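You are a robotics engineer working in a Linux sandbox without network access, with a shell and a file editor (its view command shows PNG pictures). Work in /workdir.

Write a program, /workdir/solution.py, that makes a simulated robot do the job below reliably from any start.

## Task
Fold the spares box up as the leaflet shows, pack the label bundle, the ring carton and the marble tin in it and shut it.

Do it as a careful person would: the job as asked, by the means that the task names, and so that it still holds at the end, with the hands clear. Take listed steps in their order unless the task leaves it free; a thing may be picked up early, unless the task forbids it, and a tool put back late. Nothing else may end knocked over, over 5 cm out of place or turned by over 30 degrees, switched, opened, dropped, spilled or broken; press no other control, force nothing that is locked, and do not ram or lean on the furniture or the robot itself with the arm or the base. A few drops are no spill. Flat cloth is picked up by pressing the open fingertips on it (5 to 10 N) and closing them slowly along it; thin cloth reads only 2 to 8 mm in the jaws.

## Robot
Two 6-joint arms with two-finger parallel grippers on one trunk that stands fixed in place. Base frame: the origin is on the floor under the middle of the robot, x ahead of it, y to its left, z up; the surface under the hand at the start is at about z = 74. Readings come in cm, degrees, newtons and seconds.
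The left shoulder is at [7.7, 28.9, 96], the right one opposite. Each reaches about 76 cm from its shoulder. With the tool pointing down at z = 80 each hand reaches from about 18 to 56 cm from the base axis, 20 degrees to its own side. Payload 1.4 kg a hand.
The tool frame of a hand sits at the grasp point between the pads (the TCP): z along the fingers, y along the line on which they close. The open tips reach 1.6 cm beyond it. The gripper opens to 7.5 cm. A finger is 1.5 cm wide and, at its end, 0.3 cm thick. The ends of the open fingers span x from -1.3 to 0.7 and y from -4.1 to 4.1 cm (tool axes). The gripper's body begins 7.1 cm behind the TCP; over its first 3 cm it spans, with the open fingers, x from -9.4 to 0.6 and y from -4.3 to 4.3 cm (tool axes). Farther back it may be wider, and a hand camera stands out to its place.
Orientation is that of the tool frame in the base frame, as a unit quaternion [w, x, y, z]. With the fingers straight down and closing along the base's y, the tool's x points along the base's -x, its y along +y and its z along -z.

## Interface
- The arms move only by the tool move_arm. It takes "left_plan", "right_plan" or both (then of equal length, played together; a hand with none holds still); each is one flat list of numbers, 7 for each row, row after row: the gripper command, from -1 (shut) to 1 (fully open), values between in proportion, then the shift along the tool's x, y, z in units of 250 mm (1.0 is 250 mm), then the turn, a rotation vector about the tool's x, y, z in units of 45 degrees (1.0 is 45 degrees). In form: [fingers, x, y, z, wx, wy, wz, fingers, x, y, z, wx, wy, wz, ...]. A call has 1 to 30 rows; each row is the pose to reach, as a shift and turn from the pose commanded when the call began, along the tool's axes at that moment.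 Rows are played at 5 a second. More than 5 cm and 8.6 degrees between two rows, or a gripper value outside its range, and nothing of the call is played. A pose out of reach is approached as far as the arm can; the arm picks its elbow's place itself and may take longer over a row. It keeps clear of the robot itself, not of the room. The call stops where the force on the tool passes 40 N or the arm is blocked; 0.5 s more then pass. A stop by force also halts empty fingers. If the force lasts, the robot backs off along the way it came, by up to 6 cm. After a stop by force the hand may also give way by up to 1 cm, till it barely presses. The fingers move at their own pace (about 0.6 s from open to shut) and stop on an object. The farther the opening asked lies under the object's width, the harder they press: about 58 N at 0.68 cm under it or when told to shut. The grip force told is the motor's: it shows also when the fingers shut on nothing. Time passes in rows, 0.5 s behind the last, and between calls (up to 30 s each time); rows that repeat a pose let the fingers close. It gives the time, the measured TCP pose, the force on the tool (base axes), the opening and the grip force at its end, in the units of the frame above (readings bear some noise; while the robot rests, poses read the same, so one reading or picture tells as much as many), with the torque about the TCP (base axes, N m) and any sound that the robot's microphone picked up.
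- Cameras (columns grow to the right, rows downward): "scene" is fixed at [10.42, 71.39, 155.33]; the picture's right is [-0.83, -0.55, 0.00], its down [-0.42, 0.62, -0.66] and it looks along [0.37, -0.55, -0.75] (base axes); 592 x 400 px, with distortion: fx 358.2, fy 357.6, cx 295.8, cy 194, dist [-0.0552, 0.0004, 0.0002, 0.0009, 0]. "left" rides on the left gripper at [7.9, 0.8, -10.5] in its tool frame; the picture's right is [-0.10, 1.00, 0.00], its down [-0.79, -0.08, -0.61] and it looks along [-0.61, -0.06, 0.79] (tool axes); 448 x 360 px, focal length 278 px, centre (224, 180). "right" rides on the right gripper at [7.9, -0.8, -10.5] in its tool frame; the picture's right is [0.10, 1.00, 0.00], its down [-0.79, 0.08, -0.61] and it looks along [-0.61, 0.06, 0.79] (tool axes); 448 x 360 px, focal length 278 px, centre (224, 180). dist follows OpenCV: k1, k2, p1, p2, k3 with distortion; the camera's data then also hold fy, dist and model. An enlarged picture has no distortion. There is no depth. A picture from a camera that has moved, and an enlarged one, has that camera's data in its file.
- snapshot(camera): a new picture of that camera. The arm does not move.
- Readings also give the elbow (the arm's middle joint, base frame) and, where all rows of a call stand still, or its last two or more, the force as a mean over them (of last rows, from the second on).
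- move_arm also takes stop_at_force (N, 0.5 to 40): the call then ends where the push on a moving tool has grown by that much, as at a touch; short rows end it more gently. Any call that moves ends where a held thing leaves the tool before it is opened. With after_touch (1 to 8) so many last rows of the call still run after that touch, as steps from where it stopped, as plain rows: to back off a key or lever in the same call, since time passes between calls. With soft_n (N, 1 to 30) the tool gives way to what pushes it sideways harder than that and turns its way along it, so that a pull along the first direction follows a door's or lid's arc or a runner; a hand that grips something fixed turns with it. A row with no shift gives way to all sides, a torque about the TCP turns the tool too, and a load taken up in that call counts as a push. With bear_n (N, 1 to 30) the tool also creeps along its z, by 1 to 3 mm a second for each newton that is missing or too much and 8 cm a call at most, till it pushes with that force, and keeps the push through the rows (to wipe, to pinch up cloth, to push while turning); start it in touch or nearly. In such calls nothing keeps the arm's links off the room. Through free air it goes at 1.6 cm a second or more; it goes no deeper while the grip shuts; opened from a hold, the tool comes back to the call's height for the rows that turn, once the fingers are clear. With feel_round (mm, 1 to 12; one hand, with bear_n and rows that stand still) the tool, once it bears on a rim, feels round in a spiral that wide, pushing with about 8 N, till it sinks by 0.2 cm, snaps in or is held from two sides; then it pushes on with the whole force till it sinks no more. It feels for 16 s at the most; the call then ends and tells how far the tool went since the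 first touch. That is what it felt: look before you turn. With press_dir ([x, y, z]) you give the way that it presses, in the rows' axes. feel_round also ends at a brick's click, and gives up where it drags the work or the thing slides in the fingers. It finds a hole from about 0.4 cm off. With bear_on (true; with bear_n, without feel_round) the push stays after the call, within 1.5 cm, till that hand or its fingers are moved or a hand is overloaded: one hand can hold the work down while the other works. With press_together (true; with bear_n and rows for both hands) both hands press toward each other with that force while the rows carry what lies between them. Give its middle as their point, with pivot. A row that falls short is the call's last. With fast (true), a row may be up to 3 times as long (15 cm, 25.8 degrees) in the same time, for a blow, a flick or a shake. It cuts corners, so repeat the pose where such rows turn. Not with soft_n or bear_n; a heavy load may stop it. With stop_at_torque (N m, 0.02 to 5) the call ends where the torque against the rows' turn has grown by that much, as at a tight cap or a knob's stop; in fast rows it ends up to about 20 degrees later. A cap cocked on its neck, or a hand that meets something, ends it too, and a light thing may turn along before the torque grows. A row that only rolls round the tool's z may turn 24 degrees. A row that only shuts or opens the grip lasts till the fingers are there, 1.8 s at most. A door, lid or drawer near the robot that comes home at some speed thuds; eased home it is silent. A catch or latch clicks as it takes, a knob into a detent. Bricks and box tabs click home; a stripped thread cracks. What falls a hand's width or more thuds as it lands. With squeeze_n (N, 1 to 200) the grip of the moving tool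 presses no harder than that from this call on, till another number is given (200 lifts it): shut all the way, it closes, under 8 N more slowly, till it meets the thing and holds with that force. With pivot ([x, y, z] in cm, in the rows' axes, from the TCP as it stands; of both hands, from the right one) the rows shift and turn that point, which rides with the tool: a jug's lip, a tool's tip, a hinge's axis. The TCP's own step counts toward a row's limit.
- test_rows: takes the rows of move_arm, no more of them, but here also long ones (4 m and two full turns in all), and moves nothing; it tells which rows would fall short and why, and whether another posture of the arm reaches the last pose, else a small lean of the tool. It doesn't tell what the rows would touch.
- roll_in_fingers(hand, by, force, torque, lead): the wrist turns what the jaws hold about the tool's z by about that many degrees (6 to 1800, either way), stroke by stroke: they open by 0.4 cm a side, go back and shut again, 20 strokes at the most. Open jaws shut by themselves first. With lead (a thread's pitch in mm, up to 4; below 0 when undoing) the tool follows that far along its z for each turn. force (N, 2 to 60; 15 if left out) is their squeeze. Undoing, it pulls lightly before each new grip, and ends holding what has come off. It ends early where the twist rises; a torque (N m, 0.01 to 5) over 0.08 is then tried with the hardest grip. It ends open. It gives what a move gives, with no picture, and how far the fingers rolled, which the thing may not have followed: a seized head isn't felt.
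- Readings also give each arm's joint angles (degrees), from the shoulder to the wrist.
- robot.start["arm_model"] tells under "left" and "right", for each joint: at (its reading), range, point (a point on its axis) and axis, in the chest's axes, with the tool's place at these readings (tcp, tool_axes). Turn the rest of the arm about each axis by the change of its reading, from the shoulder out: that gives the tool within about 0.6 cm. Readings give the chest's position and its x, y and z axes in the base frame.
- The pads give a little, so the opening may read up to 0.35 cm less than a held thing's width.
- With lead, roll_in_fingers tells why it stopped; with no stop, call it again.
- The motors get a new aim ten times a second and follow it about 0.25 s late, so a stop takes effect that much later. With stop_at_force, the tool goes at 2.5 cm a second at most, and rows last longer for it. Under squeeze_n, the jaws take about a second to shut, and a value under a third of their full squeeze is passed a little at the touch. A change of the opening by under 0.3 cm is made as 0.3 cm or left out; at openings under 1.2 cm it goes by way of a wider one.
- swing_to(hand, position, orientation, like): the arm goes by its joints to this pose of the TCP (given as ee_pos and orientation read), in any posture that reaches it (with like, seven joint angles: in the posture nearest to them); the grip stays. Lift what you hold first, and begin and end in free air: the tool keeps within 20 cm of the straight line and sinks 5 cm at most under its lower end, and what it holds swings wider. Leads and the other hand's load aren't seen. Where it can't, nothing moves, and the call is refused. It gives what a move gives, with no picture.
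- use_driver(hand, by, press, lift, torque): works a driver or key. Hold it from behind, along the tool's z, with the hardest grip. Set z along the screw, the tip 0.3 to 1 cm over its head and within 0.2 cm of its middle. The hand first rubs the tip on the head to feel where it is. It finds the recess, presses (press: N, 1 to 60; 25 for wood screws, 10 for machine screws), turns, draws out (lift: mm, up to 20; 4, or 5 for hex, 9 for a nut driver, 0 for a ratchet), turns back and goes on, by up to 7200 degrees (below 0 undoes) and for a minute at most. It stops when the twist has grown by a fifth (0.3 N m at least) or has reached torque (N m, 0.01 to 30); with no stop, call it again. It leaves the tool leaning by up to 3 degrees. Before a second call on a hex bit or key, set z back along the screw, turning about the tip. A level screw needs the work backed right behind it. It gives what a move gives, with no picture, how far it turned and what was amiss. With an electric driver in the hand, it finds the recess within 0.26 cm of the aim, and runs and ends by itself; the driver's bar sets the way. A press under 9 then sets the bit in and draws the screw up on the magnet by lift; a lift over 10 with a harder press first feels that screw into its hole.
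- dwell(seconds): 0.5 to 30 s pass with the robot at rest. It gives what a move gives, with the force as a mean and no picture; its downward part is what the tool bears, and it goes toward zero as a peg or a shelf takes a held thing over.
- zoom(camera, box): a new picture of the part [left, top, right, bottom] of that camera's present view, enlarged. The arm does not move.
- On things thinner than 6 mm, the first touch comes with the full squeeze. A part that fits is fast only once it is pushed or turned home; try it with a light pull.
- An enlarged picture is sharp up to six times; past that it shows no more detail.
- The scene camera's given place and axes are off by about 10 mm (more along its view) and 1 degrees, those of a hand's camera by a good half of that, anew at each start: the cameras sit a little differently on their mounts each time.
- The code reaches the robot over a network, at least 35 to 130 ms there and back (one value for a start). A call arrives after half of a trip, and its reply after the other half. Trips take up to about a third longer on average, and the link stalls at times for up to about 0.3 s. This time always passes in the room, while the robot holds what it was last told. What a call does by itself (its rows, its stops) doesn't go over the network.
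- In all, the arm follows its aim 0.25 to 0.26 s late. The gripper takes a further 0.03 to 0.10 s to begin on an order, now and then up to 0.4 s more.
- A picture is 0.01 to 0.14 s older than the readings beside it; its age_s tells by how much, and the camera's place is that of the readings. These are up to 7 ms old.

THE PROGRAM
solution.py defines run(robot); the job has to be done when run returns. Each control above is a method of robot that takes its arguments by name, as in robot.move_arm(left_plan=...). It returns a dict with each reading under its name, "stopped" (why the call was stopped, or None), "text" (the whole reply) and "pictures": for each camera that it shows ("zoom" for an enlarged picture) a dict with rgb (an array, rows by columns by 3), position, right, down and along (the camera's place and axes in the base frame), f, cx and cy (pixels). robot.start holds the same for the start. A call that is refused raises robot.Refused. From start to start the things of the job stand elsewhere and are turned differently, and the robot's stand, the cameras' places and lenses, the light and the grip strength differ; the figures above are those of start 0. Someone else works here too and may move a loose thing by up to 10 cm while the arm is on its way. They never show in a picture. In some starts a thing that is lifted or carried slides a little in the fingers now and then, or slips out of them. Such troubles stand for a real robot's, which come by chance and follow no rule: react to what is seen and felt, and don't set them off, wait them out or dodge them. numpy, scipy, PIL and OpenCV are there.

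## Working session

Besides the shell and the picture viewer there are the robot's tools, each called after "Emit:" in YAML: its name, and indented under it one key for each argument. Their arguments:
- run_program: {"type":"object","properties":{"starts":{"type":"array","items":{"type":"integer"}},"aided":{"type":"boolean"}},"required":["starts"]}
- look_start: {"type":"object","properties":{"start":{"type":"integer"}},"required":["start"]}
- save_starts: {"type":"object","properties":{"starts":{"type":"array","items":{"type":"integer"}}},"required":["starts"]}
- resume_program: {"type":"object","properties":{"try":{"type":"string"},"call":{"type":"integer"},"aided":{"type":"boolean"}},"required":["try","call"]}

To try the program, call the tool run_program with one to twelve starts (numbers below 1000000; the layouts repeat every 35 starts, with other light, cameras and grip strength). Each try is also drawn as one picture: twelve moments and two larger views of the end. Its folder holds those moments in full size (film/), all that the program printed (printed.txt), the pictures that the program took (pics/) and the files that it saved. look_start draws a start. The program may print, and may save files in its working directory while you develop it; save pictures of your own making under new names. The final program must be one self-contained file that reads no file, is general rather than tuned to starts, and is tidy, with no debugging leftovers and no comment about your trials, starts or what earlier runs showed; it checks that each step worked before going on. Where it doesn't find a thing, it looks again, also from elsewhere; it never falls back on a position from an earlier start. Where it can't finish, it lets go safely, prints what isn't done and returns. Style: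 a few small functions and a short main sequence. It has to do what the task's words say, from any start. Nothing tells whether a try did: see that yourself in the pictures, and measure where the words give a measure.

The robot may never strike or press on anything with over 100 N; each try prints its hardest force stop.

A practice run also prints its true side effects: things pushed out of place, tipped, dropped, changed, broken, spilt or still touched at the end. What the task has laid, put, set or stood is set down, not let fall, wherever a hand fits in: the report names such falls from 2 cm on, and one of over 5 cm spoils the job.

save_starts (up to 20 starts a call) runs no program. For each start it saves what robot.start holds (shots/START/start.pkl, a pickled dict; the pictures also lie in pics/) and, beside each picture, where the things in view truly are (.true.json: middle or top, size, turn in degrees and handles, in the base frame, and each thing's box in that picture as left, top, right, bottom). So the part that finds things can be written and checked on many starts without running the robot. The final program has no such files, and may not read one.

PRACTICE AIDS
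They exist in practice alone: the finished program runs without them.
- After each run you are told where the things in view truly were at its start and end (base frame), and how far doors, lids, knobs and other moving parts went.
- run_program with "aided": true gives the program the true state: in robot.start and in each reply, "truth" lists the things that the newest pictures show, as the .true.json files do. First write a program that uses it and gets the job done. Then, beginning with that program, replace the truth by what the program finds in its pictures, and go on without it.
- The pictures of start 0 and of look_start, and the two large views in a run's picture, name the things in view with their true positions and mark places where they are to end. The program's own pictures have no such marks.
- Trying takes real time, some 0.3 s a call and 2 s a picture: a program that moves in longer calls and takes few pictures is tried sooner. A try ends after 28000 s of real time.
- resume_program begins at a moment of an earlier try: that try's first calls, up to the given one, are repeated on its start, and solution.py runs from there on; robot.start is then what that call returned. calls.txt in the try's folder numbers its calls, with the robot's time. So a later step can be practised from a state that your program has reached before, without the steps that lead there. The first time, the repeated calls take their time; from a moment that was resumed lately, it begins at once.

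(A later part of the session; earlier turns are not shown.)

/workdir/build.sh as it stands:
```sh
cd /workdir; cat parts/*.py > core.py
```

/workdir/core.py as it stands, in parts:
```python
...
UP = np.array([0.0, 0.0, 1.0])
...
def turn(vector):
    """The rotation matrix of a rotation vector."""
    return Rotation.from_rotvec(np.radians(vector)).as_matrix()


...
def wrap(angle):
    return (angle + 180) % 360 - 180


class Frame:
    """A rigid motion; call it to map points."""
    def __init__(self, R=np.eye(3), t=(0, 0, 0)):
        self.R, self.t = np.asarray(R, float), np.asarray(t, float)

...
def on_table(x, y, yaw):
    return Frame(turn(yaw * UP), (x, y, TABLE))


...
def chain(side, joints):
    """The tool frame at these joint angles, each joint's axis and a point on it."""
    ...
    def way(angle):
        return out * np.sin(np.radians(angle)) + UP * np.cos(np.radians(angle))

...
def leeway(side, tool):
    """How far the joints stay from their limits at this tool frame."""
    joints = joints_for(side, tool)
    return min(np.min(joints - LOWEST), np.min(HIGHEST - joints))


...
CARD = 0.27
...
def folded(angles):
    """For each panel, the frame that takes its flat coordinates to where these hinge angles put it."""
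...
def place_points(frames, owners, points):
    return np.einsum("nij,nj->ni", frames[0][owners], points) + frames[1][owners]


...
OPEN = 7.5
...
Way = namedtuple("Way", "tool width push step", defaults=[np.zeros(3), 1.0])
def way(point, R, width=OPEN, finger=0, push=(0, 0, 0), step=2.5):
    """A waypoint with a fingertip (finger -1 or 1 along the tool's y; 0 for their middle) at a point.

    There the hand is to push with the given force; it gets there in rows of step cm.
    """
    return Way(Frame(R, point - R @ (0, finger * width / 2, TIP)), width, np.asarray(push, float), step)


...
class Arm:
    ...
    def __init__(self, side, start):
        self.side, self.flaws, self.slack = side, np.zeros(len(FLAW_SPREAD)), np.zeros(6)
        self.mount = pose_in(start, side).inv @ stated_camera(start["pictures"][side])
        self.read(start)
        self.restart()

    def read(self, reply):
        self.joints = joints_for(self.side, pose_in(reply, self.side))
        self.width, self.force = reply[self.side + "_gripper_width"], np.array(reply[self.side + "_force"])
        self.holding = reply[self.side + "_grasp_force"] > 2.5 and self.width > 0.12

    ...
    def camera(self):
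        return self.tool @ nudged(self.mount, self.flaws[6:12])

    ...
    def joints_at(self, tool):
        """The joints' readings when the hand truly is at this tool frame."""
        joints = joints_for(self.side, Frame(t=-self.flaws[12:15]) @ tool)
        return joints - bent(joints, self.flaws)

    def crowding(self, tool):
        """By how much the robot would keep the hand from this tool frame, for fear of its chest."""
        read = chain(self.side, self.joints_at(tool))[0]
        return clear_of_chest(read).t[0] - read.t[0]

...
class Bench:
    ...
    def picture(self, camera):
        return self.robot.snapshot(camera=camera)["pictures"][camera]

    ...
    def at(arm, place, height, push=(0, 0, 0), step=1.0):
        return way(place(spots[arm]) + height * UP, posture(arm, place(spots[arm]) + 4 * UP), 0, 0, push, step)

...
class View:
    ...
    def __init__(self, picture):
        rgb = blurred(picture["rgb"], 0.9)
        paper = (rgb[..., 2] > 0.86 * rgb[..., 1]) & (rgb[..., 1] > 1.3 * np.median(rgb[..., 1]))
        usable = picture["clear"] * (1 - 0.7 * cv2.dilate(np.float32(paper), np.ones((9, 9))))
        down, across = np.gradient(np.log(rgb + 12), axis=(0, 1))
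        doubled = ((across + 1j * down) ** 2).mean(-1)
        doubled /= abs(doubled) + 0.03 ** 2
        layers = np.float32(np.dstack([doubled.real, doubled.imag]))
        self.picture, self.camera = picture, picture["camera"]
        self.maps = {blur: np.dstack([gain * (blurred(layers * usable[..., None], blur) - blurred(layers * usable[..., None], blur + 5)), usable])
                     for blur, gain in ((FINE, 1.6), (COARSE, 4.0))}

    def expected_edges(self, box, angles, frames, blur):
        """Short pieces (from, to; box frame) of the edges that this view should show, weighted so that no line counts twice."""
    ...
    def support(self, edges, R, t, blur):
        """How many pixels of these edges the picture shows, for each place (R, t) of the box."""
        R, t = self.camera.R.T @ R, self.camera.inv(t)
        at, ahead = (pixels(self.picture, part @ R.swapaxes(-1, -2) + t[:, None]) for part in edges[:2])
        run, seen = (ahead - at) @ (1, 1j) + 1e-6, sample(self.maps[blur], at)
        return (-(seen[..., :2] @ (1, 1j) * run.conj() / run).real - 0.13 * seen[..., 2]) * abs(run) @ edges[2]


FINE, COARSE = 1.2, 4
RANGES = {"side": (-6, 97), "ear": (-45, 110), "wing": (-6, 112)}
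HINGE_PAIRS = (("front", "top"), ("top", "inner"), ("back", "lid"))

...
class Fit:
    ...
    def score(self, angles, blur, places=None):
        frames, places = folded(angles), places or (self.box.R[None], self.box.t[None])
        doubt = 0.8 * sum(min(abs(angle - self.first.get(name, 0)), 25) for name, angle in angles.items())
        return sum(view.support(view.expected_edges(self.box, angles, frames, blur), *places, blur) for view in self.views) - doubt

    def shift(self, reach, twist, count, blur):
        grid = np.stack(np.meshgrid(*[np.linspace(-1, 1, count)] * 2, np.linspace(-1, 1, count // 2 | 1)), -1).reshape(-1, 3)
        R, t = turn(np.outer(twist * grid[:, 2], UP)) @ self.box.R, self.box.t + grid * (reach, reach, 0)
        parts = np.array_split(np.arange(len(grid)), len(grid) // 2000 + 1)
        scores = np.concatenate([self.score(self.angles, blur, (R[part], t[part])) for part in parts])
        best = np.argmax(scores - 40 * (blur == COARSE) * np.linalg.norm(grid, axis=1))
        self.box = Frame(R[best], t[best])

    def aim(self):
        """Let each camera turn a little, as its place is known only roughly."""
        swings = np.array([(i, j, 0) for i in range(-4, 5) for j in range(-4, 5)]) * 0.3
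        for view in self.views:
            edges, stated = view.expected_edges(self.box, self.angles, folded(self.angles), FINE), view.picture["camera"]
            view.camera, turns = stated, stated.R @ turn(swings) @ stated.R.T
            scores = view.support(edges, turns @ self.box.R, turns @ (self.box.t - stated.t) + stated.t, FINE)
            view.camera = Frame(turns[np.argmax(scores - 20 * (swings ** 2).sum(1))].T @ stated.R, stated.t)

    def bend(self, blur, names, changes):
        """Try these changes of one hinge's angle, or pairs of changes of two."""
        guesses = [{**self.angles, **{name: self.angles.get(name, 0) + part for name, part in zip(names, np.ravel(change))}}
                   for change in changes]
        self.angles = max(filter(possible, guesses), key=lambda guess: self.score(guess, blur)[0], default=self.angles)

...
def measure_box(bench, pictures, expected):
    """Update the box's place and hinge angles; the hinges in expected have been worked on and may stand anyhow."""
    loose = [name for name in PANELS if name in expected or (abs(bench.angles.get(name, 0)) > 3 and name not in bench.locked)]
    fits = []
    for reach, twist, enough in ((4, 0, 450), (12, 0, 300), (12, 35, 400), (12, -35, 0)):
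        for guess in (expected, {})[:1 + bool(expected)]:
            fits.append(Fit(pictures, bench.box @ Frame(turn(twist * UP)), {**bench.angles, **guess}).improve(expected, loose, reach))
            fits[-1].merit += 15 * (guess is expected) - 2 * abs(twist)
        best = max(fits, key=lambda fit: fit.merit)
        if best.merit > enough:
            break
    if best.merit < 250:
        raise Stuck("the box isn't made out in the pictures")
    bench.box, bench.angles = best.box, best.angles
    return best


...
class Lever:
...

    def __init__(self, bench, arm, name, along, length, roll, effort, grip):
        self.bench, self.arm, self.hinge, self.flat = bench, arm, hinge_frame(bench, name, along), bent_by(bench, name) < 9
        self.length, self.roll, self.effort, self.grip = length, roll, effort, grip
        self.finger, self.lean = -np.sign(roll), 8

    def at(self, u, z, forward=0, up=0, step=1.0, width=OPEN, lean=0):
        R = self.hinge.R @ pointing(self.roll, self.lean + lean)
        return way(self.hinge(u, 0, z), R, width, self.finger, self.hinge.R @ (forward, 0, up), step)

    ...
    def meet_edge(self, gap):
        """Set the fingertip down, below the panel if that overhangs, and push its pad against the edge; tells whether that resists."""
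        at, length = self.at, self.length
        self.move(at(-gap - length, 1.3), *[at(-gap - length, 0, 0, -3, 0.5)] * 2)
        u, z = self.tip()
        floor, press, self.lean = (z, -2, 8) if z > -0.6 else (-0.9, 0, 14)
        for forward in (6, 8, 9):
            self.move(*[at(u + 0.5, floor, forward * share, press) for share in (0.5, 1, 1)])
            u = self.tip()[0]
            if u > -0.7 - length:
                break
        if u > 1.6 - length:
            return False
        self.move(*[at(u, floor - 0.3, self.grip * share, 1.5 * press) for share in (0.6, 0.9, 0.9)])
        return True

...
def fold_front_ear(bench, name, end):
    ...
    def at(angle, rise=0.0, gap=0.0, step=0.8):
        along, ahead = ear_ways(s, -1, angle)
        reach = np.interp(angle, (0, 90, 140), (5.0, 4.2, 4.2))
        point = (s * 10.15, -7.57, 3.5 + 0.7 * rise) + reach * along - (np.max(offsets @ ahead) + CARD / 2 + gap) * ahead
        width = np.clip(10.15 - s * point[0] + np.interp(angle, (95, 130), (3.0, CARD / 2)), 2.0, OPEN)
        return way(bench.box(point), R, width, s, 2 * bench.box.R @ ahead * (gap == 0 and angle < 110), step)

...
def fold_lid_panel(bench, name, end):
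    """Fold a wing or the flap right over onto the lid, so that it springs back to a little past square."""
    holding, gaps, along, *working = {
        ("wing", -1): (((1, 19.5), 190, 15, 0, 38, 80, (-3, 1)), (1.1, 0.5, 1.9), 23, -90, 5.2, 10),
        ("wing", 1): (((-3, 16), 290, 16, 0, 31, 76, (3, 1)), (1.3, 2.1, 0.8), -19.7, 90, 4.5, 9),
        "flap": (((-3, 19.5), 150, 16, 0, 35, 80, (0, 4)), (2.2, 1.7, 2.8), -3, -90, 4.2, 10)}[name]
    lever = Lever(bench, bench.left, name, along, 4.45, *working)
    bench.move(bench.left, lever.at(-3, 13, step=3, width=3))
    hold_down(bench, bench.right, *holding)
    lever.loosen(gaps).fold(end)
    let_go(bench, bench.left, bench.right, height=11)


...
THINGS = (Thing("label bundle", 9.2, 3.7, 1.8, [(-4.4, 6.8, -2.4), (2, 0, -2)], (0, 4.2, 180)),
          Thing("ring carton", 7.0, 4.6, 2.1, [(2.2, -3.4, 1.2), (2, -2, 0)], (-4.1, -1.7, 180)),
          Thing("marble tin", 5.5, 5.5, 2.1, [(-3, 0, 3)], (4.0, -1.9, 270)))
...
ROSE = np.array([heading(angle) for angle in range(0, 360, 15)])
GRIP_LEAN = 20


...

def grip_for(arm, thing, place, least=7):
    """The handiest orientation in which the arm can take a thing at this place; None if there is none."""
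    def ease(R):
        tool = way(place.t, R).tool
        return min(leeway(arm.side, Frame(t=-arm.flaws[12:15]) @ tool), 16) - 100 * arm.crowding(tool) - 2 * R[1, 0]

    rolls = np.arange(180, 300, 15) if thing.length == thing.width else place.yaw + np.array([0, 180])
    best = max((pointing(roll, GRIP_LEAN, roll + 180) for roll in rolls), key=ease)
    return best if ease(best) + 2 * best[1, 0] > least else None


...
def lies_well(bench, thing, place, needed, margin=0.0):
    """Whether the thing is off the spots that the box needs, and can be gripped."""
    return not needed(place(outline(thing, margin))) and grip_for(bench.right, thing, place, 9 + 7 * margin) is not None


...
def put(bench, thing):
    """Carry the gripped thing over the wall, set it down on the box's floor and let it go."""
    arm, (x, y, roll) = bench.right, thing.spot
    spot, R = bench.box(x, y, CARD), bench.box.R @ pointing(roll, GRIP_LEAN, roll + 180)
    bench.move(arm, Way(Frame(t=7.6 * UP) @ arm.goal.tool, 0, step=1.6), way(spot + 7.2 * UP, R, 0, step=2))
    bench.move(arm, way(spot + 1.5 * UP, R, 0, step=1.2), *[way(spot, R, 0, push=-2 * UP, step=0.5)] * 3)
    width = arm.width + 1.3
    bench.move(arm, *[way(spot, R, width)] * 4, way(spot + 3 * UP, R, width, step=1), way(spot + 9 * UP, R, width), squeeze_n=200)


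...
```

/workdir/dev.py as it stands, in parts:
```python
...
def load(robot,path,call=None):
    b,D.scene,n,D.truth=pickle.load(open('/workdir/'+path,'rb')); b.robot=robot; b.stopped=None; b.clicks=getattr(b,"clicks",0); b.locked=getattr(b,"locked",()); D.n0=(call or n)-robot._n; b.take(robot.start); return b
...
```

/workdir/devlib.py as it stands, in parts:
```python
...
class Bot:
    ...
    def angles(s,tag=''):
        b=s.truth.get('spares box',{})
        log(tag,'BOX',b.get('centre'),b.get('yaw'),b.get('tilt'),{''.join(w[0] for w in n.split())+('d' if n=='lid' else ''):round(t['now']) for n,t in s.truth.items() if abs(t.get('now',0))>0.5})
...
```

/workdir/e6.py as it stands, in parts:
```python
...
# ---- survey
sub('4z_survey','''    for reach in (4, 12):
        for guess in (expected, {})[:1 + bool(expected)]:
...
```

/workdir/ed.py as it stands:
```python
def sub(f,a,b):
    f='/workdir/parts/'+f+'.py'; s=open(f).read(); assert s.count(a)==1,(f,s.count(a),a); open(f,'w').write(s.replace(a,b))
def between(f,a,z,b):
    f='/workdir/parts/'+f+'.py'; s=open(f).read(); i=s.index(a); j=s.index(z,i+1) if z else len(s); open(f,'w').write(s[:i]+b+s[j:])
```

```bash
cd /workdir && cat t37.py; echo -----; cat t38.py; grep -h "survey.*back=" runs/12[5-8]_*/log.txt | sed 's/.*\(back=[^ ]*\) *\(lid=[^ ]*\).*/\1 \2/' | tr '\n' ';' | cut -c1-1500
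```

```text
import sys,pickle,glob,time; sys.path.insert(0,'/workdir')
import numpy as np
from core import *
def cases(pat):
    for f in sorted(glob.glob('/workdir/runs/'+pat+'/pics.pkl')):
        P=[p for p in pickle.load(open(f,'rb')) if 'true' in p and 'expected' in p]
        for a,b in zip(P[::2],P[1::2]): yield f[14:-9],a,b
if __name__=='__main__':
  for pat in ('121_*','122_*','123_*','124_*'):
    for f,a,b in cases(pat):
        if not ({'top','front'}&set(a['expected'])): continue
        tb,ta=a['true']; fb,fa=a['fit']
        e=[fa.get(k,0)-ta[k] for k in ('front','top','inner')]
        if max(map(abs,e))<14: continue
        F=Fit([a['pic'],b['pic']],fb,fa); F.aim(); s0=F.score(fa,FINE)[0],F.score(fa,COARSE)[0]
        g={**fa,**{k:ta[k] for k in ('front','top','inner')}}
        F.first=g
        for k in ('front','top','inner'): F.angles=g; F.bend(np.arange(-4,5),FINE,k); g=F.angles
        print(f,a['n'],[round(ta[k]) for k in ('front','top','inner')],[round(fa.get(k,0)) for k in ('front','top','inner')],'fit %.0f %.0f'%s0,'true %.0f %.0f'%(F.score(g,FINE)[0],F.score(g,COARSE)[0]))
-----
from t37 import *
import core
class B: pass
import sys
for pat in sys.argv[1:]:
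    prev=None
    for f,a,b in cases(pat):
        ex=a['expected']
        if ({'top','front'}&set(ex)):
            tb,ta=a['true']; fb,fa=a['fit']
            bb=B(); bb.box=a['box']; bb.angles=dict(a['angles']); bb.locked=a['locked']
            if prev and prev[0]==f: bb.angles={k:v for k,v in prev[1].items() if abs(v)>3}
            if 'inner' not in ex or ex['inner']<50: ex=dict(front=35,top=57)
            t=time.time(); F=measure_box(bb,[a['pic'],b['pic']],ex)
            K=('front','top','inner')
            print(f,a['n'],[round(ta[k]) for k in K],[round(bb.angles.get(k,0)) for k in K],'m%.0f %.0fs'%(F.merit,time.time()-t),'BAD' if abs(bb.angles.get('front',0)-ta['front'])>9 or abs(sum(bb.angles.get(k,0)-ta[k] for k in K))>12 else '')
        prev=(f,a['true'][1])
back=32(-34) lid=0(+44);back=31(-33) lid=0(+44);back=31(-33) lid=0(+44);back=31(-33) lid=-0(+41);back=30(-32) lid=-0(+41);back=88(-1) lid=95(-4);back=32(+1) lid=0(-0);back=86(-4) lid=77(+5);back=88(-4) lid=95(+0);back=32(+2) lid=0(+0);back=88(+1) lid=95(-2);back=32(-25) lid=0(+33);421 survey m552 38.0,3.5,0.0 back=32(-25) w-=95(-9) lid=-0(+33);443 survey m548 38.0,3.7,1.0 back=32(-24) w-=95(-9) lid=-0(+33);461 survey m555 38.2,3.8,1.0 back=31(-27) w-=95(-9) lid=-0(+36) flap=57(-9);488 survey m360 38.2,3.4,0.0 back=88(-3) w-=95(-9) lid=95(-2) flap=85(+1);back=32(+1) lid=0(-0);back=88(-3) lid=95(-2);back=32(-34) lid=0(+44);back=31(-33) lid=-0(+41);back=31(-33) lid=-0(+41);back=30(-32) lid=-0(+41);back=88(-4) lid=95(+0);back=32(+1) lid=0(-0);396 survey m491 38.6,5.0,-1.0 back=32(-34) w-=18(+78) lid=0(+44) w+=99(-10);414 survey m509 38.6,5.2,-1.0 e-+=96(-17) back=32(-34) w-=18(+76) lid=-0(+41) w+=99(-10);435 survey m548 38.6,5.2,-1.0 e-+=96(-17) back=31(-33) w-=18(+76) lid=-0(+41) w+=99(-10);453 survey m479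 38.6,5.0,-1.0 e-+=96(-20) back=31(-33) w-=18(+76) lid=-0(+38) w+=99(-10);480 survey m392 38.6,4.2,1.0 e-+=94(-18) back=89(-1) w-=-13(+107) lid=88(+2) w+=99(-10) flap=91(-5);back=32(+1) lid=0(-0);443 survey m418 36.8,5.2,-0.3 back=32(-10) flap=64(+10);back=88(-4) lid=95(+0);back=32(+1) lid=0(-0);back=88(-5) lid=95(+0);364 survey m437 38.3,4.3,-2.0 back=32(-34) e++=93(-9) lid=0(+44) w-=98(-12) flap=53(-9);381 survey m444 38.1,4.1,-2.0 back=31(-33) e++=93(-9) lid=-0(+41) w-=98(-1
```

```bash
cd /workdir && cat show.py; grep -n "survey.*back=" runs/128_*/log.txt | cut -c1-150 | awk -F: '!s[$1]++'
```

```text
"""show.py RUN CALL... : survey pictures near these calls, with the fitted (red) and true (green) edges"""
import sys,pickle,cv2,numpy as np
from core import *
P=pickle.load(open(f'runs/{sys.argv[1]}/pics.pkl','rb')); rows=[]
def draw(im,p,box,ang,col):
    fr=folded(ang); X=place_points(fr,EDGE_PANEL,EDGE_POINT); cam=box.inv@p['camera']
    ok=card_depth(fr,cam.t,X,-0.1)>0.993
    for u,v in pixels(p['pic'],cam.inv(X[ok]))*1.5: cv2.circle(im,(int(u),int(v)),1,col,-1)
for n in map(int,sys.argv[2:]):
    row=[]
    for p in P:
        if n-2<=p['n']<=n+1 and 'fit' in p:
            im=cv2.resize(np.ascontiguousarray(p['pic']['rgb'][...,::-1]).astype(np.uint8),None,fx=1.5,fy=1.5)
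            draw(im,p,*p['fit'],(0,0,255))
            if 'true' in p: draw(im,p,p['fit'][0],p['true'][1],(0,255,0))
            row.append(im)
    rows.append(np.hstack(row[:2]))
cv2.imwrite('my/a.png',np.vstack(rows))
runs/128_start0/log.txt:248:396 survey m491 38.6,5.0,-1.0 back=32(-34) w-=18(+78) lid=0(+44) w+=99(-10)
runs/128_start13/log.txt:256:394 survey m378 37.0,6.4,1.0 ERR 0.0,1.3,2.2 back=32(+1) lid=0(-0)
runs/128_start16/log.txt:231:377 survey m498 38.6,5.9,0.0 ERR 0.1,0.7,-1.4 back=32(+1) lid=0(-0)
runs/128_start17/log.txt:242:364 survey m437 38.3,4.3,-2.0 back=32(-34) e++=93(-9) lid=0(+44) w-=98(-12) flap=53(-9)
runs/128_start18/log.txt:243:389 survey m430 38.0,4.3,-2.0 back=32(+2) w-=97(+8) lid=0(-0)
runs/128_start6/log.txt:249:379 survey m533 38.5,6.1,-4.3 ERR 0.3,0.8,-0.4 back=32(+2) lid=0(+0)
runs/128_start7/log.txt:305:455 survey m426 37.7,5.1,-1.0 ERR 0.5,1.2,1.9 back=32(+1) lid=0(-0) w+=100(+8)
runs/128_start8/log.txt:223:355 survey m532 38.6,6.2,-3.0 back=32(-25) lid=0(+33)
```

```bash
cd /workdir && python show.py 128_start17 364 && cp my/a.png my/a1.png && python show.py 128_start13 394 && python -c "
import cv2,numpy as np
cv2.imwrite('my/a.png',np.vstack([cv2.imread('my/a1.png')[:420],cv2.imread('my/a.png')[:420]]))"
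```

```text
(no output)
```

View /workdir/my/a.png

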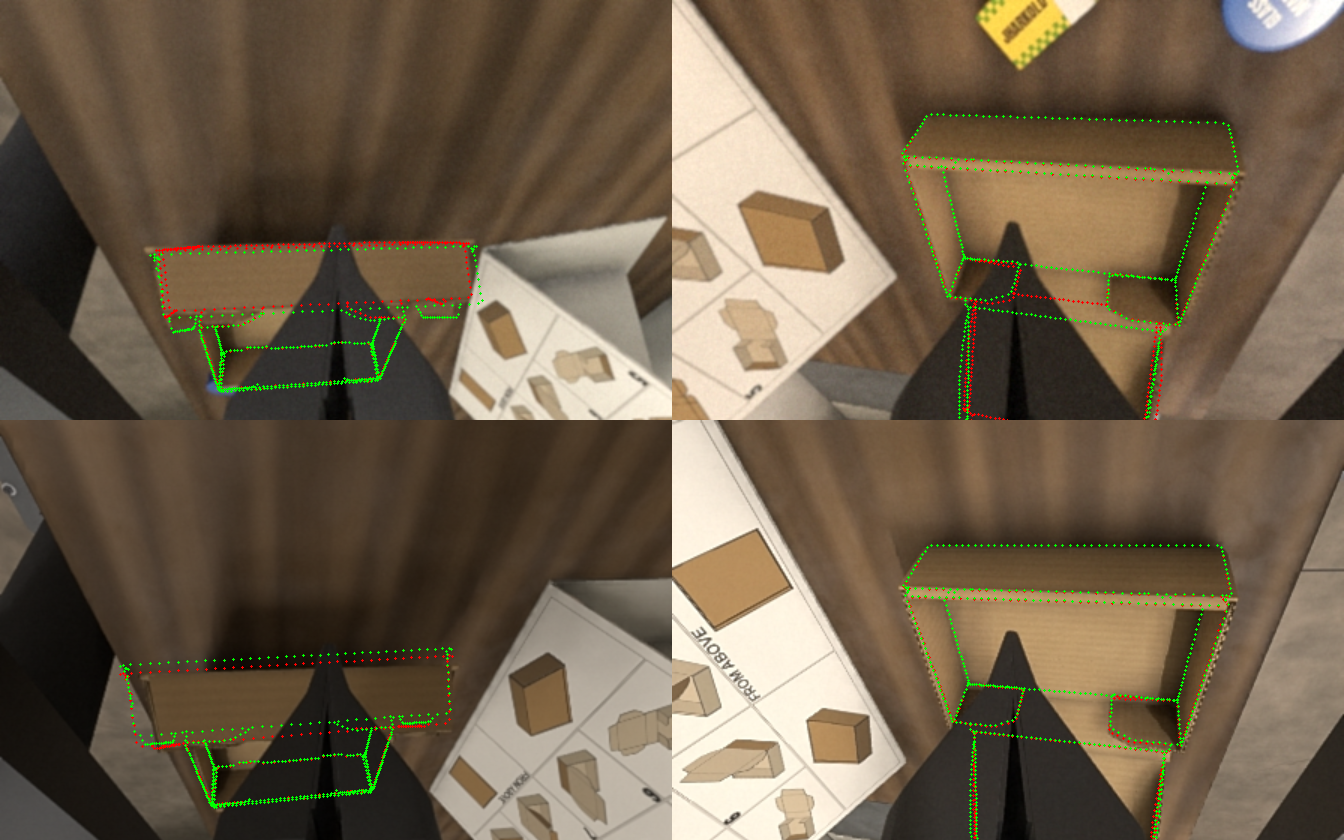

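```bash
cd /workdir && cat > t51.py <<'X'
"""offline survey check: t51.py MODULE PART"""
import sys,importlib,pickle,glob,time; sys.path.insert(0,'/workdir')
import numpy as np
import core
from core import *
if sys.argv[1]!='core': exec(open(sys.argv[1]).read(),core.__dict__)
class B: pass
def nm(k): return k if isinstance(k,str) else k[0][0]+''.join('-+'[v>0] for v in k[1:])
n=bad=0; E=[]; t0=time.time(); M=[]
for f in sorted(glob.glob('runs/12[68]_*/pics.pkl'))[int(sys.argv[2])::2]:
    P=[p for p in pickle.load(open(f,'rb')) if 'true' in p and 'expected' in p]; prev=None
    for a,b in zip(P[::2],P[1::2]):
        tb,ta=a['true']; ex=a['expected']; last=prev; prev=ta
        if not eval(sys.argv[3]): continue
        if abs(wrap(tb.yaw-a['box'].yaw))>20: continue
        bb=B(); bb.box=a['box']; bb.angles={k:round(v) for k,v in (last or {}).items() if abs(v)>3}; bb.locked=a['locked']
        try: F=core.measure_box(bb,[a['pic'],b['pic']],ex)
        except Stuck: print(f[5:16],a['n'],'lost'); continue
        err={nm(k):(round(v),round(bb.angles.get(k,0)-v)) for k,v in ta.items() if abs(bb.angles.get(k,0)-v)>9 and not (k[0]=='ear' and v<0)}
        n+=1; E+=[abs(bb.angles.get(k,0)-ta[k]) for k in ta if k[0]=='wing' and ta[k]>60]; M.append(F.merit)
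        if err: bad+=1; print(f[5:16],a['n'],'m%.0f'%F.merit,err)
print(n,'cases',bad,'bad; wing err %.1f; merit min %.0f mean %.0f; %.1fs each'%(np.mean(E or [0]),min(M),np.mean(M),(time.time()-t0)/n))
X
(python t51.py core 0 "a['locked']" > tmp/o0.txt &  python t51.py core 1 "a['locked']" > tmp/o1.txt; wait); cat tmp/o0.txt tmp/o1.txt | cut -c1-150 | tail -70
```

```text
126_start1/ 370 m480 {'back': (32, -34), 'lid': (0, 44), 'w-': (96, -16)}
126_start1/ 451 m409 {'w-': (96, 16)}
126_start11 437 m366 {'back': (32, 9)}
126_start11 455 m491 {'flap': (54, 12)}
126_start15 400 m489 {'back': (32, -25), 'lid': (0, 33)}
126_start5/ 364 m408 {'back': (32, -18), 'lid': (0, 22)}
126_start8/ 421 m404 {'w+': (99, -19)}
126_start8/ 434 m378 {'w+': (99, -19)}
126_start8/ 447 m378 {'w+': (99, -19)}
128_start0/ 330 m372 {'w-': (18, 86)}
128_start0/ 357 m426 {'w-': (18, -10)}
128_start0/ 380 m441 {'flap': (53, -11)}
128_start0/ 395 m464 {'back': (32, -18), 'lid': (0, 22)}
128_start0/ 413 m466 {'e-+': (96, -19)}
128_start0/ 434 m581 {'e-+': (96, -14)}
128_start0/ 452 m523 {'e-+': (96, -16)}
128_start0/ 479 m340 {'w-': (-13, 12)}
128_start17 363 m408 {'back': (32, -34), 'lid': (0, 44)}
128_start17 398 m407 {'flap': (53, 13)}
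128_start17 414 m404 {'flap': (53, 13)}
128_start17 430 m396 {'flap': (53, 13)}
128_start17 447 m443 {'flap': (53, 13)}
128_start17 465 m494 {'flap': (53, 10)}
131 cases 23 bad; wing err 2.4; merit min 266 mean 525; 4.4s each
126_start12 273 m493 {'w+': (17, -17)}
126_start12 393 m466 {'flap': (54, 9)}
126_start3/ 484 m435 {'flap': (57, 11)}
128_start13 347 m545 {'w-': (95, 11)}
128_start13 379 m454 {'w-': (95, 12)}
128_start13 393 m370 {'lid': (0, 11)}
128_start16 416 m411 {'w+': (99, -10)}
128_start16 434 m388 {'w+': (99, -12)}
128_start18 429 m363 {'flap': (53, 11)}
128_start7/ 325 m595 {'top': (90, -10), 'inner': (89, 10)}
128_start7/ 541 m412 {'flap': (63, 16)}
109 cases 11 bad; wing err 2.0; merit min 311 mean 554; 4.3s each
```

```bash
cd /workdir && cat > tmp/v1.py <<'X'
SQUARE = np.mgrid[-4:5, -4:5].reshape(2, -1).T / 4
def aim(self, reach=1.2, blur=FINE):
    for view in self.views:
        stated = view.picture["camera"]
        orbit = np.degrees(1 / np.linalg.norm(stated.t - self.box(0, 5, 2)))
        edges = view.expected_edges(self.box, self.angles, folded(self.angles), blur)
        if not hasattr(view,'change'): view.change=np.zeros(6)
        for ways in ([(0,0,0,1,0,0),(0,0,0,0,1,0)], [(.7,0,0,0,-.7*orbit,0),(0,.7,0,.7*orbit,0,0)], [(0,0,.6,0,0,0),(0,0,0,0,0,1)], [(0,0,0,.5,0,0),(0,0,0,0,.5,0)]):
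            changes = view.change + reach * SQUARE @ np.array(ways)
            R, t = stated.R @ turn(changes[:, 3:]), stated(changes[:, :3])
            back = view.camera.R @ R.swapaxes(1, 2)
            scores = view.support(edges, back @ self.box.R, np.einsum('nij,nj->ni', back, self.box.t - t) + view.camera.t, blur)
            best = np.argmax(scores - changes ** 2 @ (20, 20, 20, 6, 6, 6))
            view.change, view.camera = changes[best], Frame(R[best], t[best])
def improve(self, worked, loose, reach):
        self.shift(reach, min(2.5 * reach, 20), int(3.4 * reach) | 1, COARSE)
        self.shift(0.6, 2, 7, FINE)
        self.aim(2, COARSE); self.aim()
        pairs = [pair for pair in HINGE_PAIRS if pair[0] in worked and pair[1] in worked]
        for pair in pairs:
            self.bend(COARSE, pair, np.mgrid[-98:99:7, -99:100:11].reshape(2, -1).T)
        for name in worked:
            self.bend(COARSE, [name], np.arange(-120, 121, 4))
        for changes, blur in ((np.arange(-15, 16, 3), COARSE), (np.arange(-4, 5), FINE)):
            for name in loose:
                self.bend(blur, [name], changes)
            for pair in pairs:
                self.bend(blur, pair, np.outer(changes, (2, -2)))
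            self.shift(0.45, 1, 7, FINE)
            self.aim()
        self.merit = self.score(self.angles, FINE)[0]
        return self
Fit.aim=aim; Fit.improve=improve
X
time (python t51.py tmp/v1.py 0 "a['locked']" > tmp/o0.txt &  python t51.py tmp/v1.py 1 "a['locked']" > tmp/o1.txt; wait); cat tmp/o0.txt tmp/o1.txt | cut -c1-150 | tail -70
```

```text
128_start0/ 479 m369 {'w-': (-13, 12)}
131 cases 1 bad; wing err 1.1; merit min 298 mean 620; 3.5s each
128_start13 379 m516 {'flap': (65, -10)}
128_start7/ 325 m725 {'top': (90, -10), 'inner': (89, 10)}
128_start7/ 440 m543 {'flap': (67, -12)}
109 cases 3 bad; wing err 1.4; merit min 335 mean 630; 3.5s each
real	7m33.403s
user	13m10.526s
sys	0m15.413s
```

```bash
cd /workdir && python - <<'X'
from ed import *
between('4z_survey','    def aim(self):','    def bend(self','''    def aim(self, reach=1.2, blur=FINE):
        """Let each camera turn, circle the box and roll a little, as its place is known only roughly."""
        for view in self.views:
            stated, edges = view.picture["camera"], view.expected_edges(self.box, self.angles, folded(self.angles), blur)
            (x, y, z, tilt, pan, roll), orbit = np.eye(6), np.degrees(1 / np.linalg.norm(stated.t - self.box(0, 5, 2)))
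            for ways in ((tilt, pan), (0.7 * (x - orbit * pan), 0.7 * (y + orbit * tilt)), (0.6 * z, roll), (tilt / 2, pan / 2)):
                changes = view.change + reach * SQUARE @ ways
                R, t = stated.R @ turn(changes[:, 3:]), stated(changes[:, :3])
                back = view.camera.R @ R.swapaxes(1, 2)
                scores = view.support(edges, back @ self.box.R, np.einsum("nij,nj->ni", back, self.box.t - t) + view.camera.t, blur)
                best = np.argmax(scores - changes ** 2 @ (20, 20, 20, 6, 6, 6))
                view.change, view.camera = changes[best], Frame(R[best], t[best])

''')
sub('4z_survey','self.picture, self.camera = picture, picture["camera"]','self.picture, self.camera, self.change = picture, picture["camera"], np.zeros(6)')
sub('4z_survey','FINE, COARSE = 1.2, 4\n','FINE, COARSE = 1.2, 4\nSQUARE = np.mgrid[-4:5, -4:5].reshape(2, -1).T / 4\n')
sub('4z_survey','        self.shift(0.6, 2, 7, FINE)\n','        self.shift(0.6, 2, 7, FINE)\n        self.aim(2, COARSE)\n        self.aim()\n')
sub('4z_survey','((4, 0, 450), (12, 0, 300), (12, 35, 400), (12, -35, 0))','((4, 0, 500), (12, 0, 350), (12, 35, 450), (12, -35, 0))')
# front ear
sub('5_fold','''        width = np.clip(10.15 - s * point[0] + np.interp(angle, (95, 130), (3.0, CARD / 2)), 2.0, OPEN)
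''','''        play = np.interp(angle, (80, 125), (2.2, CARD / 2)) if gap else np.interp(angle, (95, 130), (3.0, CARD / 2))
        width = np.clip(10.15 - s * point[0] + play, 2.0, OPEN)
''')
# overhang
sub('5_fold','def __init__(self, bench, arm, name, along, length, roll, effort, grip):','def __init__(self, bench, arm, name, along, length, roll, effort, grip, depth=0.0):')
sub('5_fold','self.length, self.roll, self.effort, self.grip = length, roll, effort, grip','self.length, self.roll, self.effort, self.grip, self.depth = length, roll, effort, grip, depth')
sub('5_fold','*[at(-gap - length, 0, 0, -3, 0.5)] * 2)','*[at(-gap - length, -self.depth, 0, -3, 0.5)] * 2)')
sub('5_fold','(z, -2, 8) if z > -0.6 else (-0.9, 0, 14)','(z, -2, 8) if z > -0.85 else (-1.1, 0, 14)')
sub('6_lid','23, -90, 5.2, 10),','23, -90, 5.2, 10, 1.0),')
sub('6_lid','(((-3, 16), 290, 16, 0, 31, 76, (3, 1)), (1.3, 2.1, 0.8), -19.7, 90, 4.5, 9)','(((-3, 18), 280, 16, 0, 31, 68, (3, 1)), (1.3, 2.1, 0.8), -21, 90, 4.5, 9)')
X
cat ed.py | head -20; sh build.sh; sed -n '/CK fold_lid/,$p' runs/128_start8/log.txt | cut -c1-150 | grep -v "let_go" | head -90
```

```text
def sub(f,a,b):
    f='/workdir/parts/'+f+'.py'; s=open(f).read(); assert s.count(a)==1,(f,s.count(a),a); open(f,'w').write(s.replace(a,b))
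def between(f,a,z,b):
    f='/workdir/parts/'+f+'.py'; s=open(f).read(); i=s.index(a); j=s.index(z,i+1) if z else len(s); open(f,'w').write(s[:i]+b+s[j:])
CK fold_lid 355
356 is_packed r -3.0,-2.2,10.6 e-0.0,-0.2,-0.4 F-3,-4,-1 w7.5 
  find label None true 48.2,-14.0,74.9,107.0,0.0
  find label None true 48.2,-14.0,74.9,107.0,0.0
359 look_for r -8.9,-19.3,21.8 e0.7,0.4,-0.2 F2,2,2 w7.5 
  find label 48.2,-13.7,107.4 true 48.2,-14.0,74.9,107.0,0.0
361 look_clos r 11.3,-22.1,10.1 e-0.2,-0.2,-0.4 F-6,-1,-0 w7.5 
  find label 48.5,-13.9,106.9 true 48.2,-14.0,74.9,107.0,0.0
363 pick r 10.2,-19.6,-0.3 e-0.7,-0.1,-0.3 F-1,-1,7 w6.5 
364 pick r 10.3,-19.6,-0.2 e-0.6,-0.1,-0.2 F-2,-1,2 w6.5 
365 grip r 11.1,-19.6,-0.1 e0.3,-0.0,-0.1 F-0,-1,1 w3.7 
366 put r -0.4,4.0,6.9 e-0.4,-0.2,-0.5 F-4,-6,-0 w3.7 
367 put r -0.5,3.7,0.5 e-0.5,-0.5,0.2 F-1,1,9 w3.7 
368 put r 0.2,4.4,9.3 e0.2,0.2,0.0 F-0,-0,-1 w5.0 [38.2,5.6 -4] 
371 survey m558 38.4,5.8,-3.0 back=32(-28) lid=-0(+36)
372 is_packed r -3.1,-2.2,10.6 e-0.1,-0.2,-0.4 F-3,-5,-1 w7.5 
  find label 39.1,10.4,-3.8 true 39.2,9.5,75.2,-4.0,0.0
  find label 38.3,9.8,-7.5 true 39.2,9.5,75.2,-4.0,0.0
374 is_packed r -3.2,-2.2,10.6 e-0.2,-0.2,-0.4 F-4,-5,-1 w7.5 
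  find ring  None true 57.9,-15.8,75.0,89.0,0.0
  find ring  None true 57.9,-15.8,75.0,89.0,0.0
377 look_for r -8.8,-19.0,21.8 e0.7,0.3,-0.2 F2,2,3 w7.5 
  find ring  None true 57.9,-15.8,75.0,89.0,0.0
379 look_for r 6.5,-16.5,19.7 e0.1,-0.0,-0.3 F-4,-2,-1 w7.5 
  find ring  57.4,-15.2,84.2 true 57.9,-15.8,75.0,89.0,0.0
381 look_clos r 20.1,-22.8,10.3 e0.2,-0.1,-0.2 F-5,-1,-1 w7.5 
  find ring  58.1,-16.1,90.0 true 57.9,-15.8,75.0,89.0,0.0
383 pick r 20.1,-21.0,-0.4 e-0.6,-0.1,-0.4 F-2,-1,6 w7.5 
384 pick r 20.4,-20.9,-0.3 e-0.4,-0.0,-0.3 F6,1,-2 w7.5 
385 grip r 21.3,-20.7,0.3 e0.6,0.2,0.3 F3,1,-1 w4.8 
386 grip r 21.1,-20.8,0.2 e0.3,0.1,0.2 F-4,-1,2 w4.6 
STUCK stopped in row 6 (right hand): the held thing left the tool; the commanded pose is now the measured one []
388 lift_clea l -9.5,32.7,17.0 e-0.2,-0.0,0.0 F2,2,-0 w7.5 
389 release r 15.4,-22.4,2.4 e-0.8,-0.1,0.2 F0,-1,6 w7.5 
390 lift_clea r 17.2,-22.0,6.8 e1.7,0.4,-5.2 F3,0,-2 w7.5 
NOTE broken off
396 survey m496 38.4,5.6,-3.0 back=32(-28) lid=-0(+36)
397 is_packed r -3.1,-2.1,10.7 e-0.1,-0.1,-0.3 F-2,-5,-0 w7.5 
  find ring  None true 58.3,-16.3,75.0,89.0,0.0
  find ring  None true 58.3,-16.3,75.0,89.0,0.0
400 look_for r -8.6,-18.7,21.7 e0.8,0.4,-0.3 F2,1,1 w7.5 
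  find ring  None true 58.3,-16.3,75.0,89.0,0.0
402 look_for r 6.4,-16.3,19.5 e-0.0,-0.0,-0.5 F-5,-3,-2 w7.5 
  find ring  57.7,-15.7,81.2 true 58.3,-16.3,75.0,89.0,0.0
404 look_clos r 20.3,-23.1,10.5 e0.3,-0.1,-0.0 F0,0,1 w7.5 
  find ring  58.7,-16.4,91.0 true 58.3,-16.3,75.0,89.0,0.0
NOTE broken off
409 survey m503 38.4,5.6,-3.0 back=32(-28) lid=-0(+36) w-=95(-10)
410 is_packed r -3.0,-2.2,10.6 e-0.0,-0.2,-0.4 F-4,-5,-2 w7.5 
  find ring  None true 58.3,-16.3,75.0,89.0,0.0
  find ring  None true 58.3,-16.3,75.0,89.0,0.0
413 look_for r -8.8,-18.7,21.9 e0.7,0.4,-0.1 F2,1,1 w7.5 
  find ring  None true 58.3,-16.3,75.0,89.0,0.0
415 look_for r 6.4,-16.4,19.6 e0.0,-0.1,-0.4 F-3,-2,-1 w7.5 
  find ring  57.8,-15.6,82.1 true 58.3,-16.3,75.0,89.0,0.0
417 look_clos r 20.5,-23.0,10.4 e0.3,-0.0,-0.1 F-3,0,1 w7.5 
  find ring  58.4,-16.7,90.7 true 58.3,-16.3,75.0,89.0,0.0
NOTE broken off
422 survey m524 38.4,5.6,-3.0 back=32(-28) lid=-0(+36)
423 is_packed r -3.0,-2.2,10.6 e-0.0,-0.2,-0.4 F-4,-6,-2 w7.5 
  find ring  None true 58.3,-16.3,75.0,89.0,0.0
  find ring  None true 58.3,-16.3,75.0,89.0,0.0
426 look_for r -8.7,-18.7,21.9 e0.8,0.4,-0.1 F2,1,1 w7.5 
  find ring  None true 58.3,-16.3,75.0,89.0,0.0
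428 look_for r 6.4,-16.2,19.7 e-0.0,0.1,-0.3 F-5,-3,-2 w7.5 
  find ring  57.7,-15.8,82.4 true 58.3,-16.3,75.0,89.0,0.0
430 look_clos r 20.5,-23.2,10.6 e0.4,-0.1,0.1 F1,-1,0 w7.5 
  find ring  58.6,-16.4,90.7 true 58.3,-16.3,75.0,89.0,0.0
NOTE broken off
435 survey m549 38.4,5.6,-3.0 back=32(-28) lid=-0(+36)
436 is_packed r -3.0,-2.2,10.6 e0.0,-0.2,-0.4 F-3,-4,-0 w7.5 
  find ring  None true 58.3,-16.3,75.0,89.0,0.0
  find ring  None true 58.3,-16.3,75.0,89.0,0.0
439 look_for r -8.7,-18.8,22.0 e0.8,0.4,-0.0 F2,3,1 w7.5 
  find ring  None true 58.3,-16.3,75.0,89.0,0.0
441 look_for r 6.3,-16.3,19.6 e-0.1,-0.0,-0.4 F-4,-2,-1 w7.5 
  find ring  57.6,-15.7,81.3 true 58.3,-16.3,75.0,89.0,0.0
443 look_clos r 20.2,-23.2,10.3 e0.2,-0.2,-0.2 F-4,-1,0 w7.5 
  find ring  58.6,-16.5,90.8 true 58.3,-16.3,75.0,89.0,0.0
NOTE broken off
448 survey m507 38.6,5.6,-4.0 back=32(-28) lid=-0(+36) w-=95(-10)
449 is_packed r -3.0,-2.3,10.6 e0.0,-0.3,-0.4 F-4,-5,-0 w7.5 
  find ring  None true 58.3,-16.3,75.0,89.0,0.0
  find ring  None true 58.3,-16.3,75.0,89.0,0.0
452 look_for r -8.6,-19.0,21.9 e0.6,0.3,-0.1 F2,2,2 w7.5 
  find ring  None true 58.3,-16.3,75.0,89.0,0.0
454 look_for r 6.5,-16.2,19.7 e-0.0,0.0,-0.3 F-4,-2,-2 w7.5 
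  find ring  57.7,-15.7,83.3 true 58.3,-16.3,75.0,89.0,0.0
456 look_clos r 20.4,-23.0,10.0 e-0.1,-0.3,-0.5 F-4,-1,0 w7.5 
  find ring  57.3,-17.6,90.0 true 58.3,-16.3,75.0,89.0,0.0
```

```bash
cd /workdir && cat > t52.py <<'X'
import pickle,numpy as np,sys
from core import *
np.set_printoptions(precision=1,suppress=True)
b=pickle.load(open('runs/128_start8/ck_fold_lid.pkl','rb'))[0]; a=b.right; t=THINGS[1]
print(a.flaws)
for pl in ((57.4,-15.2,84.2),(58.1,-16.1,90),(58.6,-16.5,90.8)):
    p=on_table(*pl); R=grip_for(a,t,p,-99)
    for dz in (0,3,7.6,11):
        T=way(p.t+dz*UP,R).tool; print(pl,dz,a.joints_at(T),'%.1f'%leeway('right',Frame(t=-a.flaws[12:15])@T))
X
python t52.py; sed -n '385,391p' runs/128_start8/calls.txt; cat runs/128_start8/printed.txt | head
```

```text
[-0.2 -0.2  0.7 -1.7  1.9 -1.4  0.7 -0.6 -0.4 -0.2 -0.   0.3 -0.  -0.
  0.  -0.5]
(57.4, -15.2, 84.2) 0 [ 14.2  71.3  41.4  60.9  16.8 -67.7] 20.1
(57.4, -15.2, 84.2) 3 [ 14.2  69.4  38.3  65.9  16.8 -67.7] 17.0
(57.4, -15.2, 84.2) 7.6 [ 14.2  69.6  27.5  76.6  16.8 -67.7] 6.2
(57.4, -15.2, 84.2) 11 [ 14.2  73.   13.1  87.6  16.8 -67.7] -8.2
(58.1, -16.1, 90) 0 [ 13.   76.7  30.4  68.9  17.5 -75. ] 9.1
(58.1, -16.1, 90) 3 [ 13.   76.1  24.7  75.2  17.5 -75. ] 3.4
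(58.1, -16.1, 90) 7.6 [ 13.   76.8  13.1  86.1  17.5 -75. ] -8.2
(58.1, -16.1, 90) 11 [ 13.   73.2  13.1  89.7  17.5 -75. ] -8.2
(58.6, -16.5, 90.8) 0 [ 12.4  81.7  20.2  74.6  17.6 -76.5] -1.1
(58.6, -16.5, 90.8) 3 [ 12.4  81.9  13.1  81.5  17.6 -76.5] -8.2
(58.6, -16.5, 90.8) 7.6 [ 12.4  76.9  13.1  86.5  17.6 -76.5] -8.2
(58.6, -16.5, 90.8) 11 [ 12.4  73.4  13.1  90.   17.6 -76.5] -8.2
385 923.5 s move_arm
386 925.3 s move_arm
387 927.7 s move_arm
388 928.5 s move_arm
389 929.8 s move_arm
390 932.4 s move_arm
391 933.2 s swing_to
A step was broken off: stopped in row 6 (right hand): the held thing left the tool; the commanded pose is now the measured one
A step was broken off: the ring carton is out of reach
A step was broken off: the ring carton is out of reach
A step was broken off: the ring carton is out of reach
A step was broken off: the ring carton is out of reach
A step was broken off: the ring carton isn't in the fingers
```

```bash
cd /workdir && python - <<'X'
from ed import *
sub('7_pack','''def grip_for(arm, thing, place, least=7):
    """The handiest orientation in which the arm can take a thing at this place; None if there is none."""
    def ease(R):
        tool = way(place.t, R).tool
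        return min(leeway(arm.side, Frame(t=-arm.flaws[12:15]) @ tool), 16) - 100 * arm.crowding(tool) - 2 * R[1, 0]
''','''def grip_for(arm, thing, place, least=2):
    """The handiest orientation in which the arm can take a thing at this place and lift it; None if there is none."""
    def ease(R):
        tools = [way(place.t + rise * UP, R).tool for rise in (0, LIFT)]
        room = min(leeway(arm.side, chain(arm.side, arm.joints_at(tool))[0]) for tool in tools)
        return min(room, 16) - 100 * arm.crowding(tools[0]) - 2 * R[1, 0]
''')
sub('7_pack','GRIP_LEAN = 20\n','GRIP_LEAN, LIFT = 20, 7.6\n')
sub('7_pack','Way(Frame(t=7.6 * UP) @ arm.goal.tool, 0, step=1.6)','Way(Frame(t=LIFT * UP) @ arm.goal.tool, 0, step=1.6)')
sub('7_pack','9 + 7 * margin','12 + 4 * margin')
X
sh build.sh; cat > t53.py <<'X'
import pickle,numpy as np,sys
from core import *
b=pickle.load(open('runs/128_start8/ck_fold_lid.pkl','rb'))[0]; a=b.right; t=THINGS[1]
for y in (-8,-14,-20,-26):
  for least in (2,12,15.2):
    print(y,'%4.1f'%least,''.join(str(sum(grip_for(a,t,on_table(x,y,w),least) is not None for w in range(0,180,20))) for x in range(22,66,1)))
X
python t53.py; sed -n '/CK fold_lid/,$p' runs/128_start13/log.txt | cut -c1-150 | grep -v "let_go\|is_packed" | grep -B3 -A12 "STUCK\|SOUND" | head -50; cat runs/128_start13/printed.txt
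```

```text
-8  2.0 00256566999999999999999999999999875420000000
-8 12.0 00235566999999999999999999999988765300000000
-8 15.2 00235566999899999999999999998887754200000000
-14  2.0 00245566999999999999999999999999999765200000
-14 12.0 00235466999999999999999999999999987753000000
-14 15.2 00224466999999999999999999999899977653000000
-20  2.0 00244466999999999999999999999999999886640000
-20 12.0 00234466999999999999999999999999998866420000
-20 15.2 00234466999888889999999999999999988866400000
-26  2.0 01244466999999999999999999999999999997653000
-26 12.0 00234456999999999999999999999999999887540000
-26 15.2 00234456999999999999999999999999899876530000
429 grip r 4.7,-30.6,0.0 e0.2,0.0,0.0 F-2,-1,2 w4.7 
430 grip r 4.7,-30.5,0.0 e0.2,0.0,0.0 F-1,0,0 w4.5 
431 put r -4.2,-1.6,7.2 e-0.1,0.1,-0.3 F-2,-3,1 w4.5 
STUCK a pose was out of reach ["hed as far as the arm can: row 4 (row 4: the arm would meet the robot's body; short by 0.7 cm and 0.0 degrees)"]
model gap (np.float64(19.814060092013452), 'fm', 'wrist') l 30.4,37.9,92.9 j20.1,12.9,103.4,69.6,-2.9,-1.8 r 29.5,3.9,78.3 j57.0,34.5,106.6,23.5,-16.8
433 lift_clea l -6.7,34.1,16.4 e-0.3,0.1,-0.4 F-1,-1,-2 w7.5 
STUCK a pose was out of reach ["hed as far as the arm can: row 1 (row 1: the arm would meet the robot's body; short by 1.2 cm and 1.0 degrees)"]
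model gap (np.float64(19.786946988830508), 'fm', 'wrist') l 30.2,37.9,92.7 j20.1,13.3,103.5,70.1,-2.4,-2.5 r 29.4,3.8,78.9 j57.0,33.8,106.2,24.9,-16.8
435 lift_clea r -4.2,-2.2,11.1 e0.0,-0.4,-0.9 F-0,-0,-2 w7.5 
436 lift_clea l -6.9,38.4,16.3 e-0.2,0.3,-0.1 F-4,-2,-0 w7.5 
437 lift_clea r -4.6,-6.8,11.0 e-0.3,-0.4,-1.0 F1,3,1 w7.5 
NOTE broken off
443 survey m418 36.8,5.2,-0.3 back=32(-10) flap=64(+10)
  find ring  33.8,3.2,1.3 true 32.4,2.3,75.3,-1.0,0.0
  find ring  33.1,3.0,0.7 true 32.4,2.3,75.3,-1.0,0.0
  find marbl None true 29.0,-20.8,75.0,-78.0,0.0
449 look_for r -8.6,-18.2,21.9 e0.1,0.1,-0.1 F2,2,2 w7.5 
  find marbl 30.8,-19.9,0.0 true 29.0,-20.8,75.0,-78.0,0.0
451 look_clos r -6.1,-28.0,10.4 e-0.3,-0.1,-0.1 F2,1,-0 w7.5 
A step was broken off: a pose was out of reach
```

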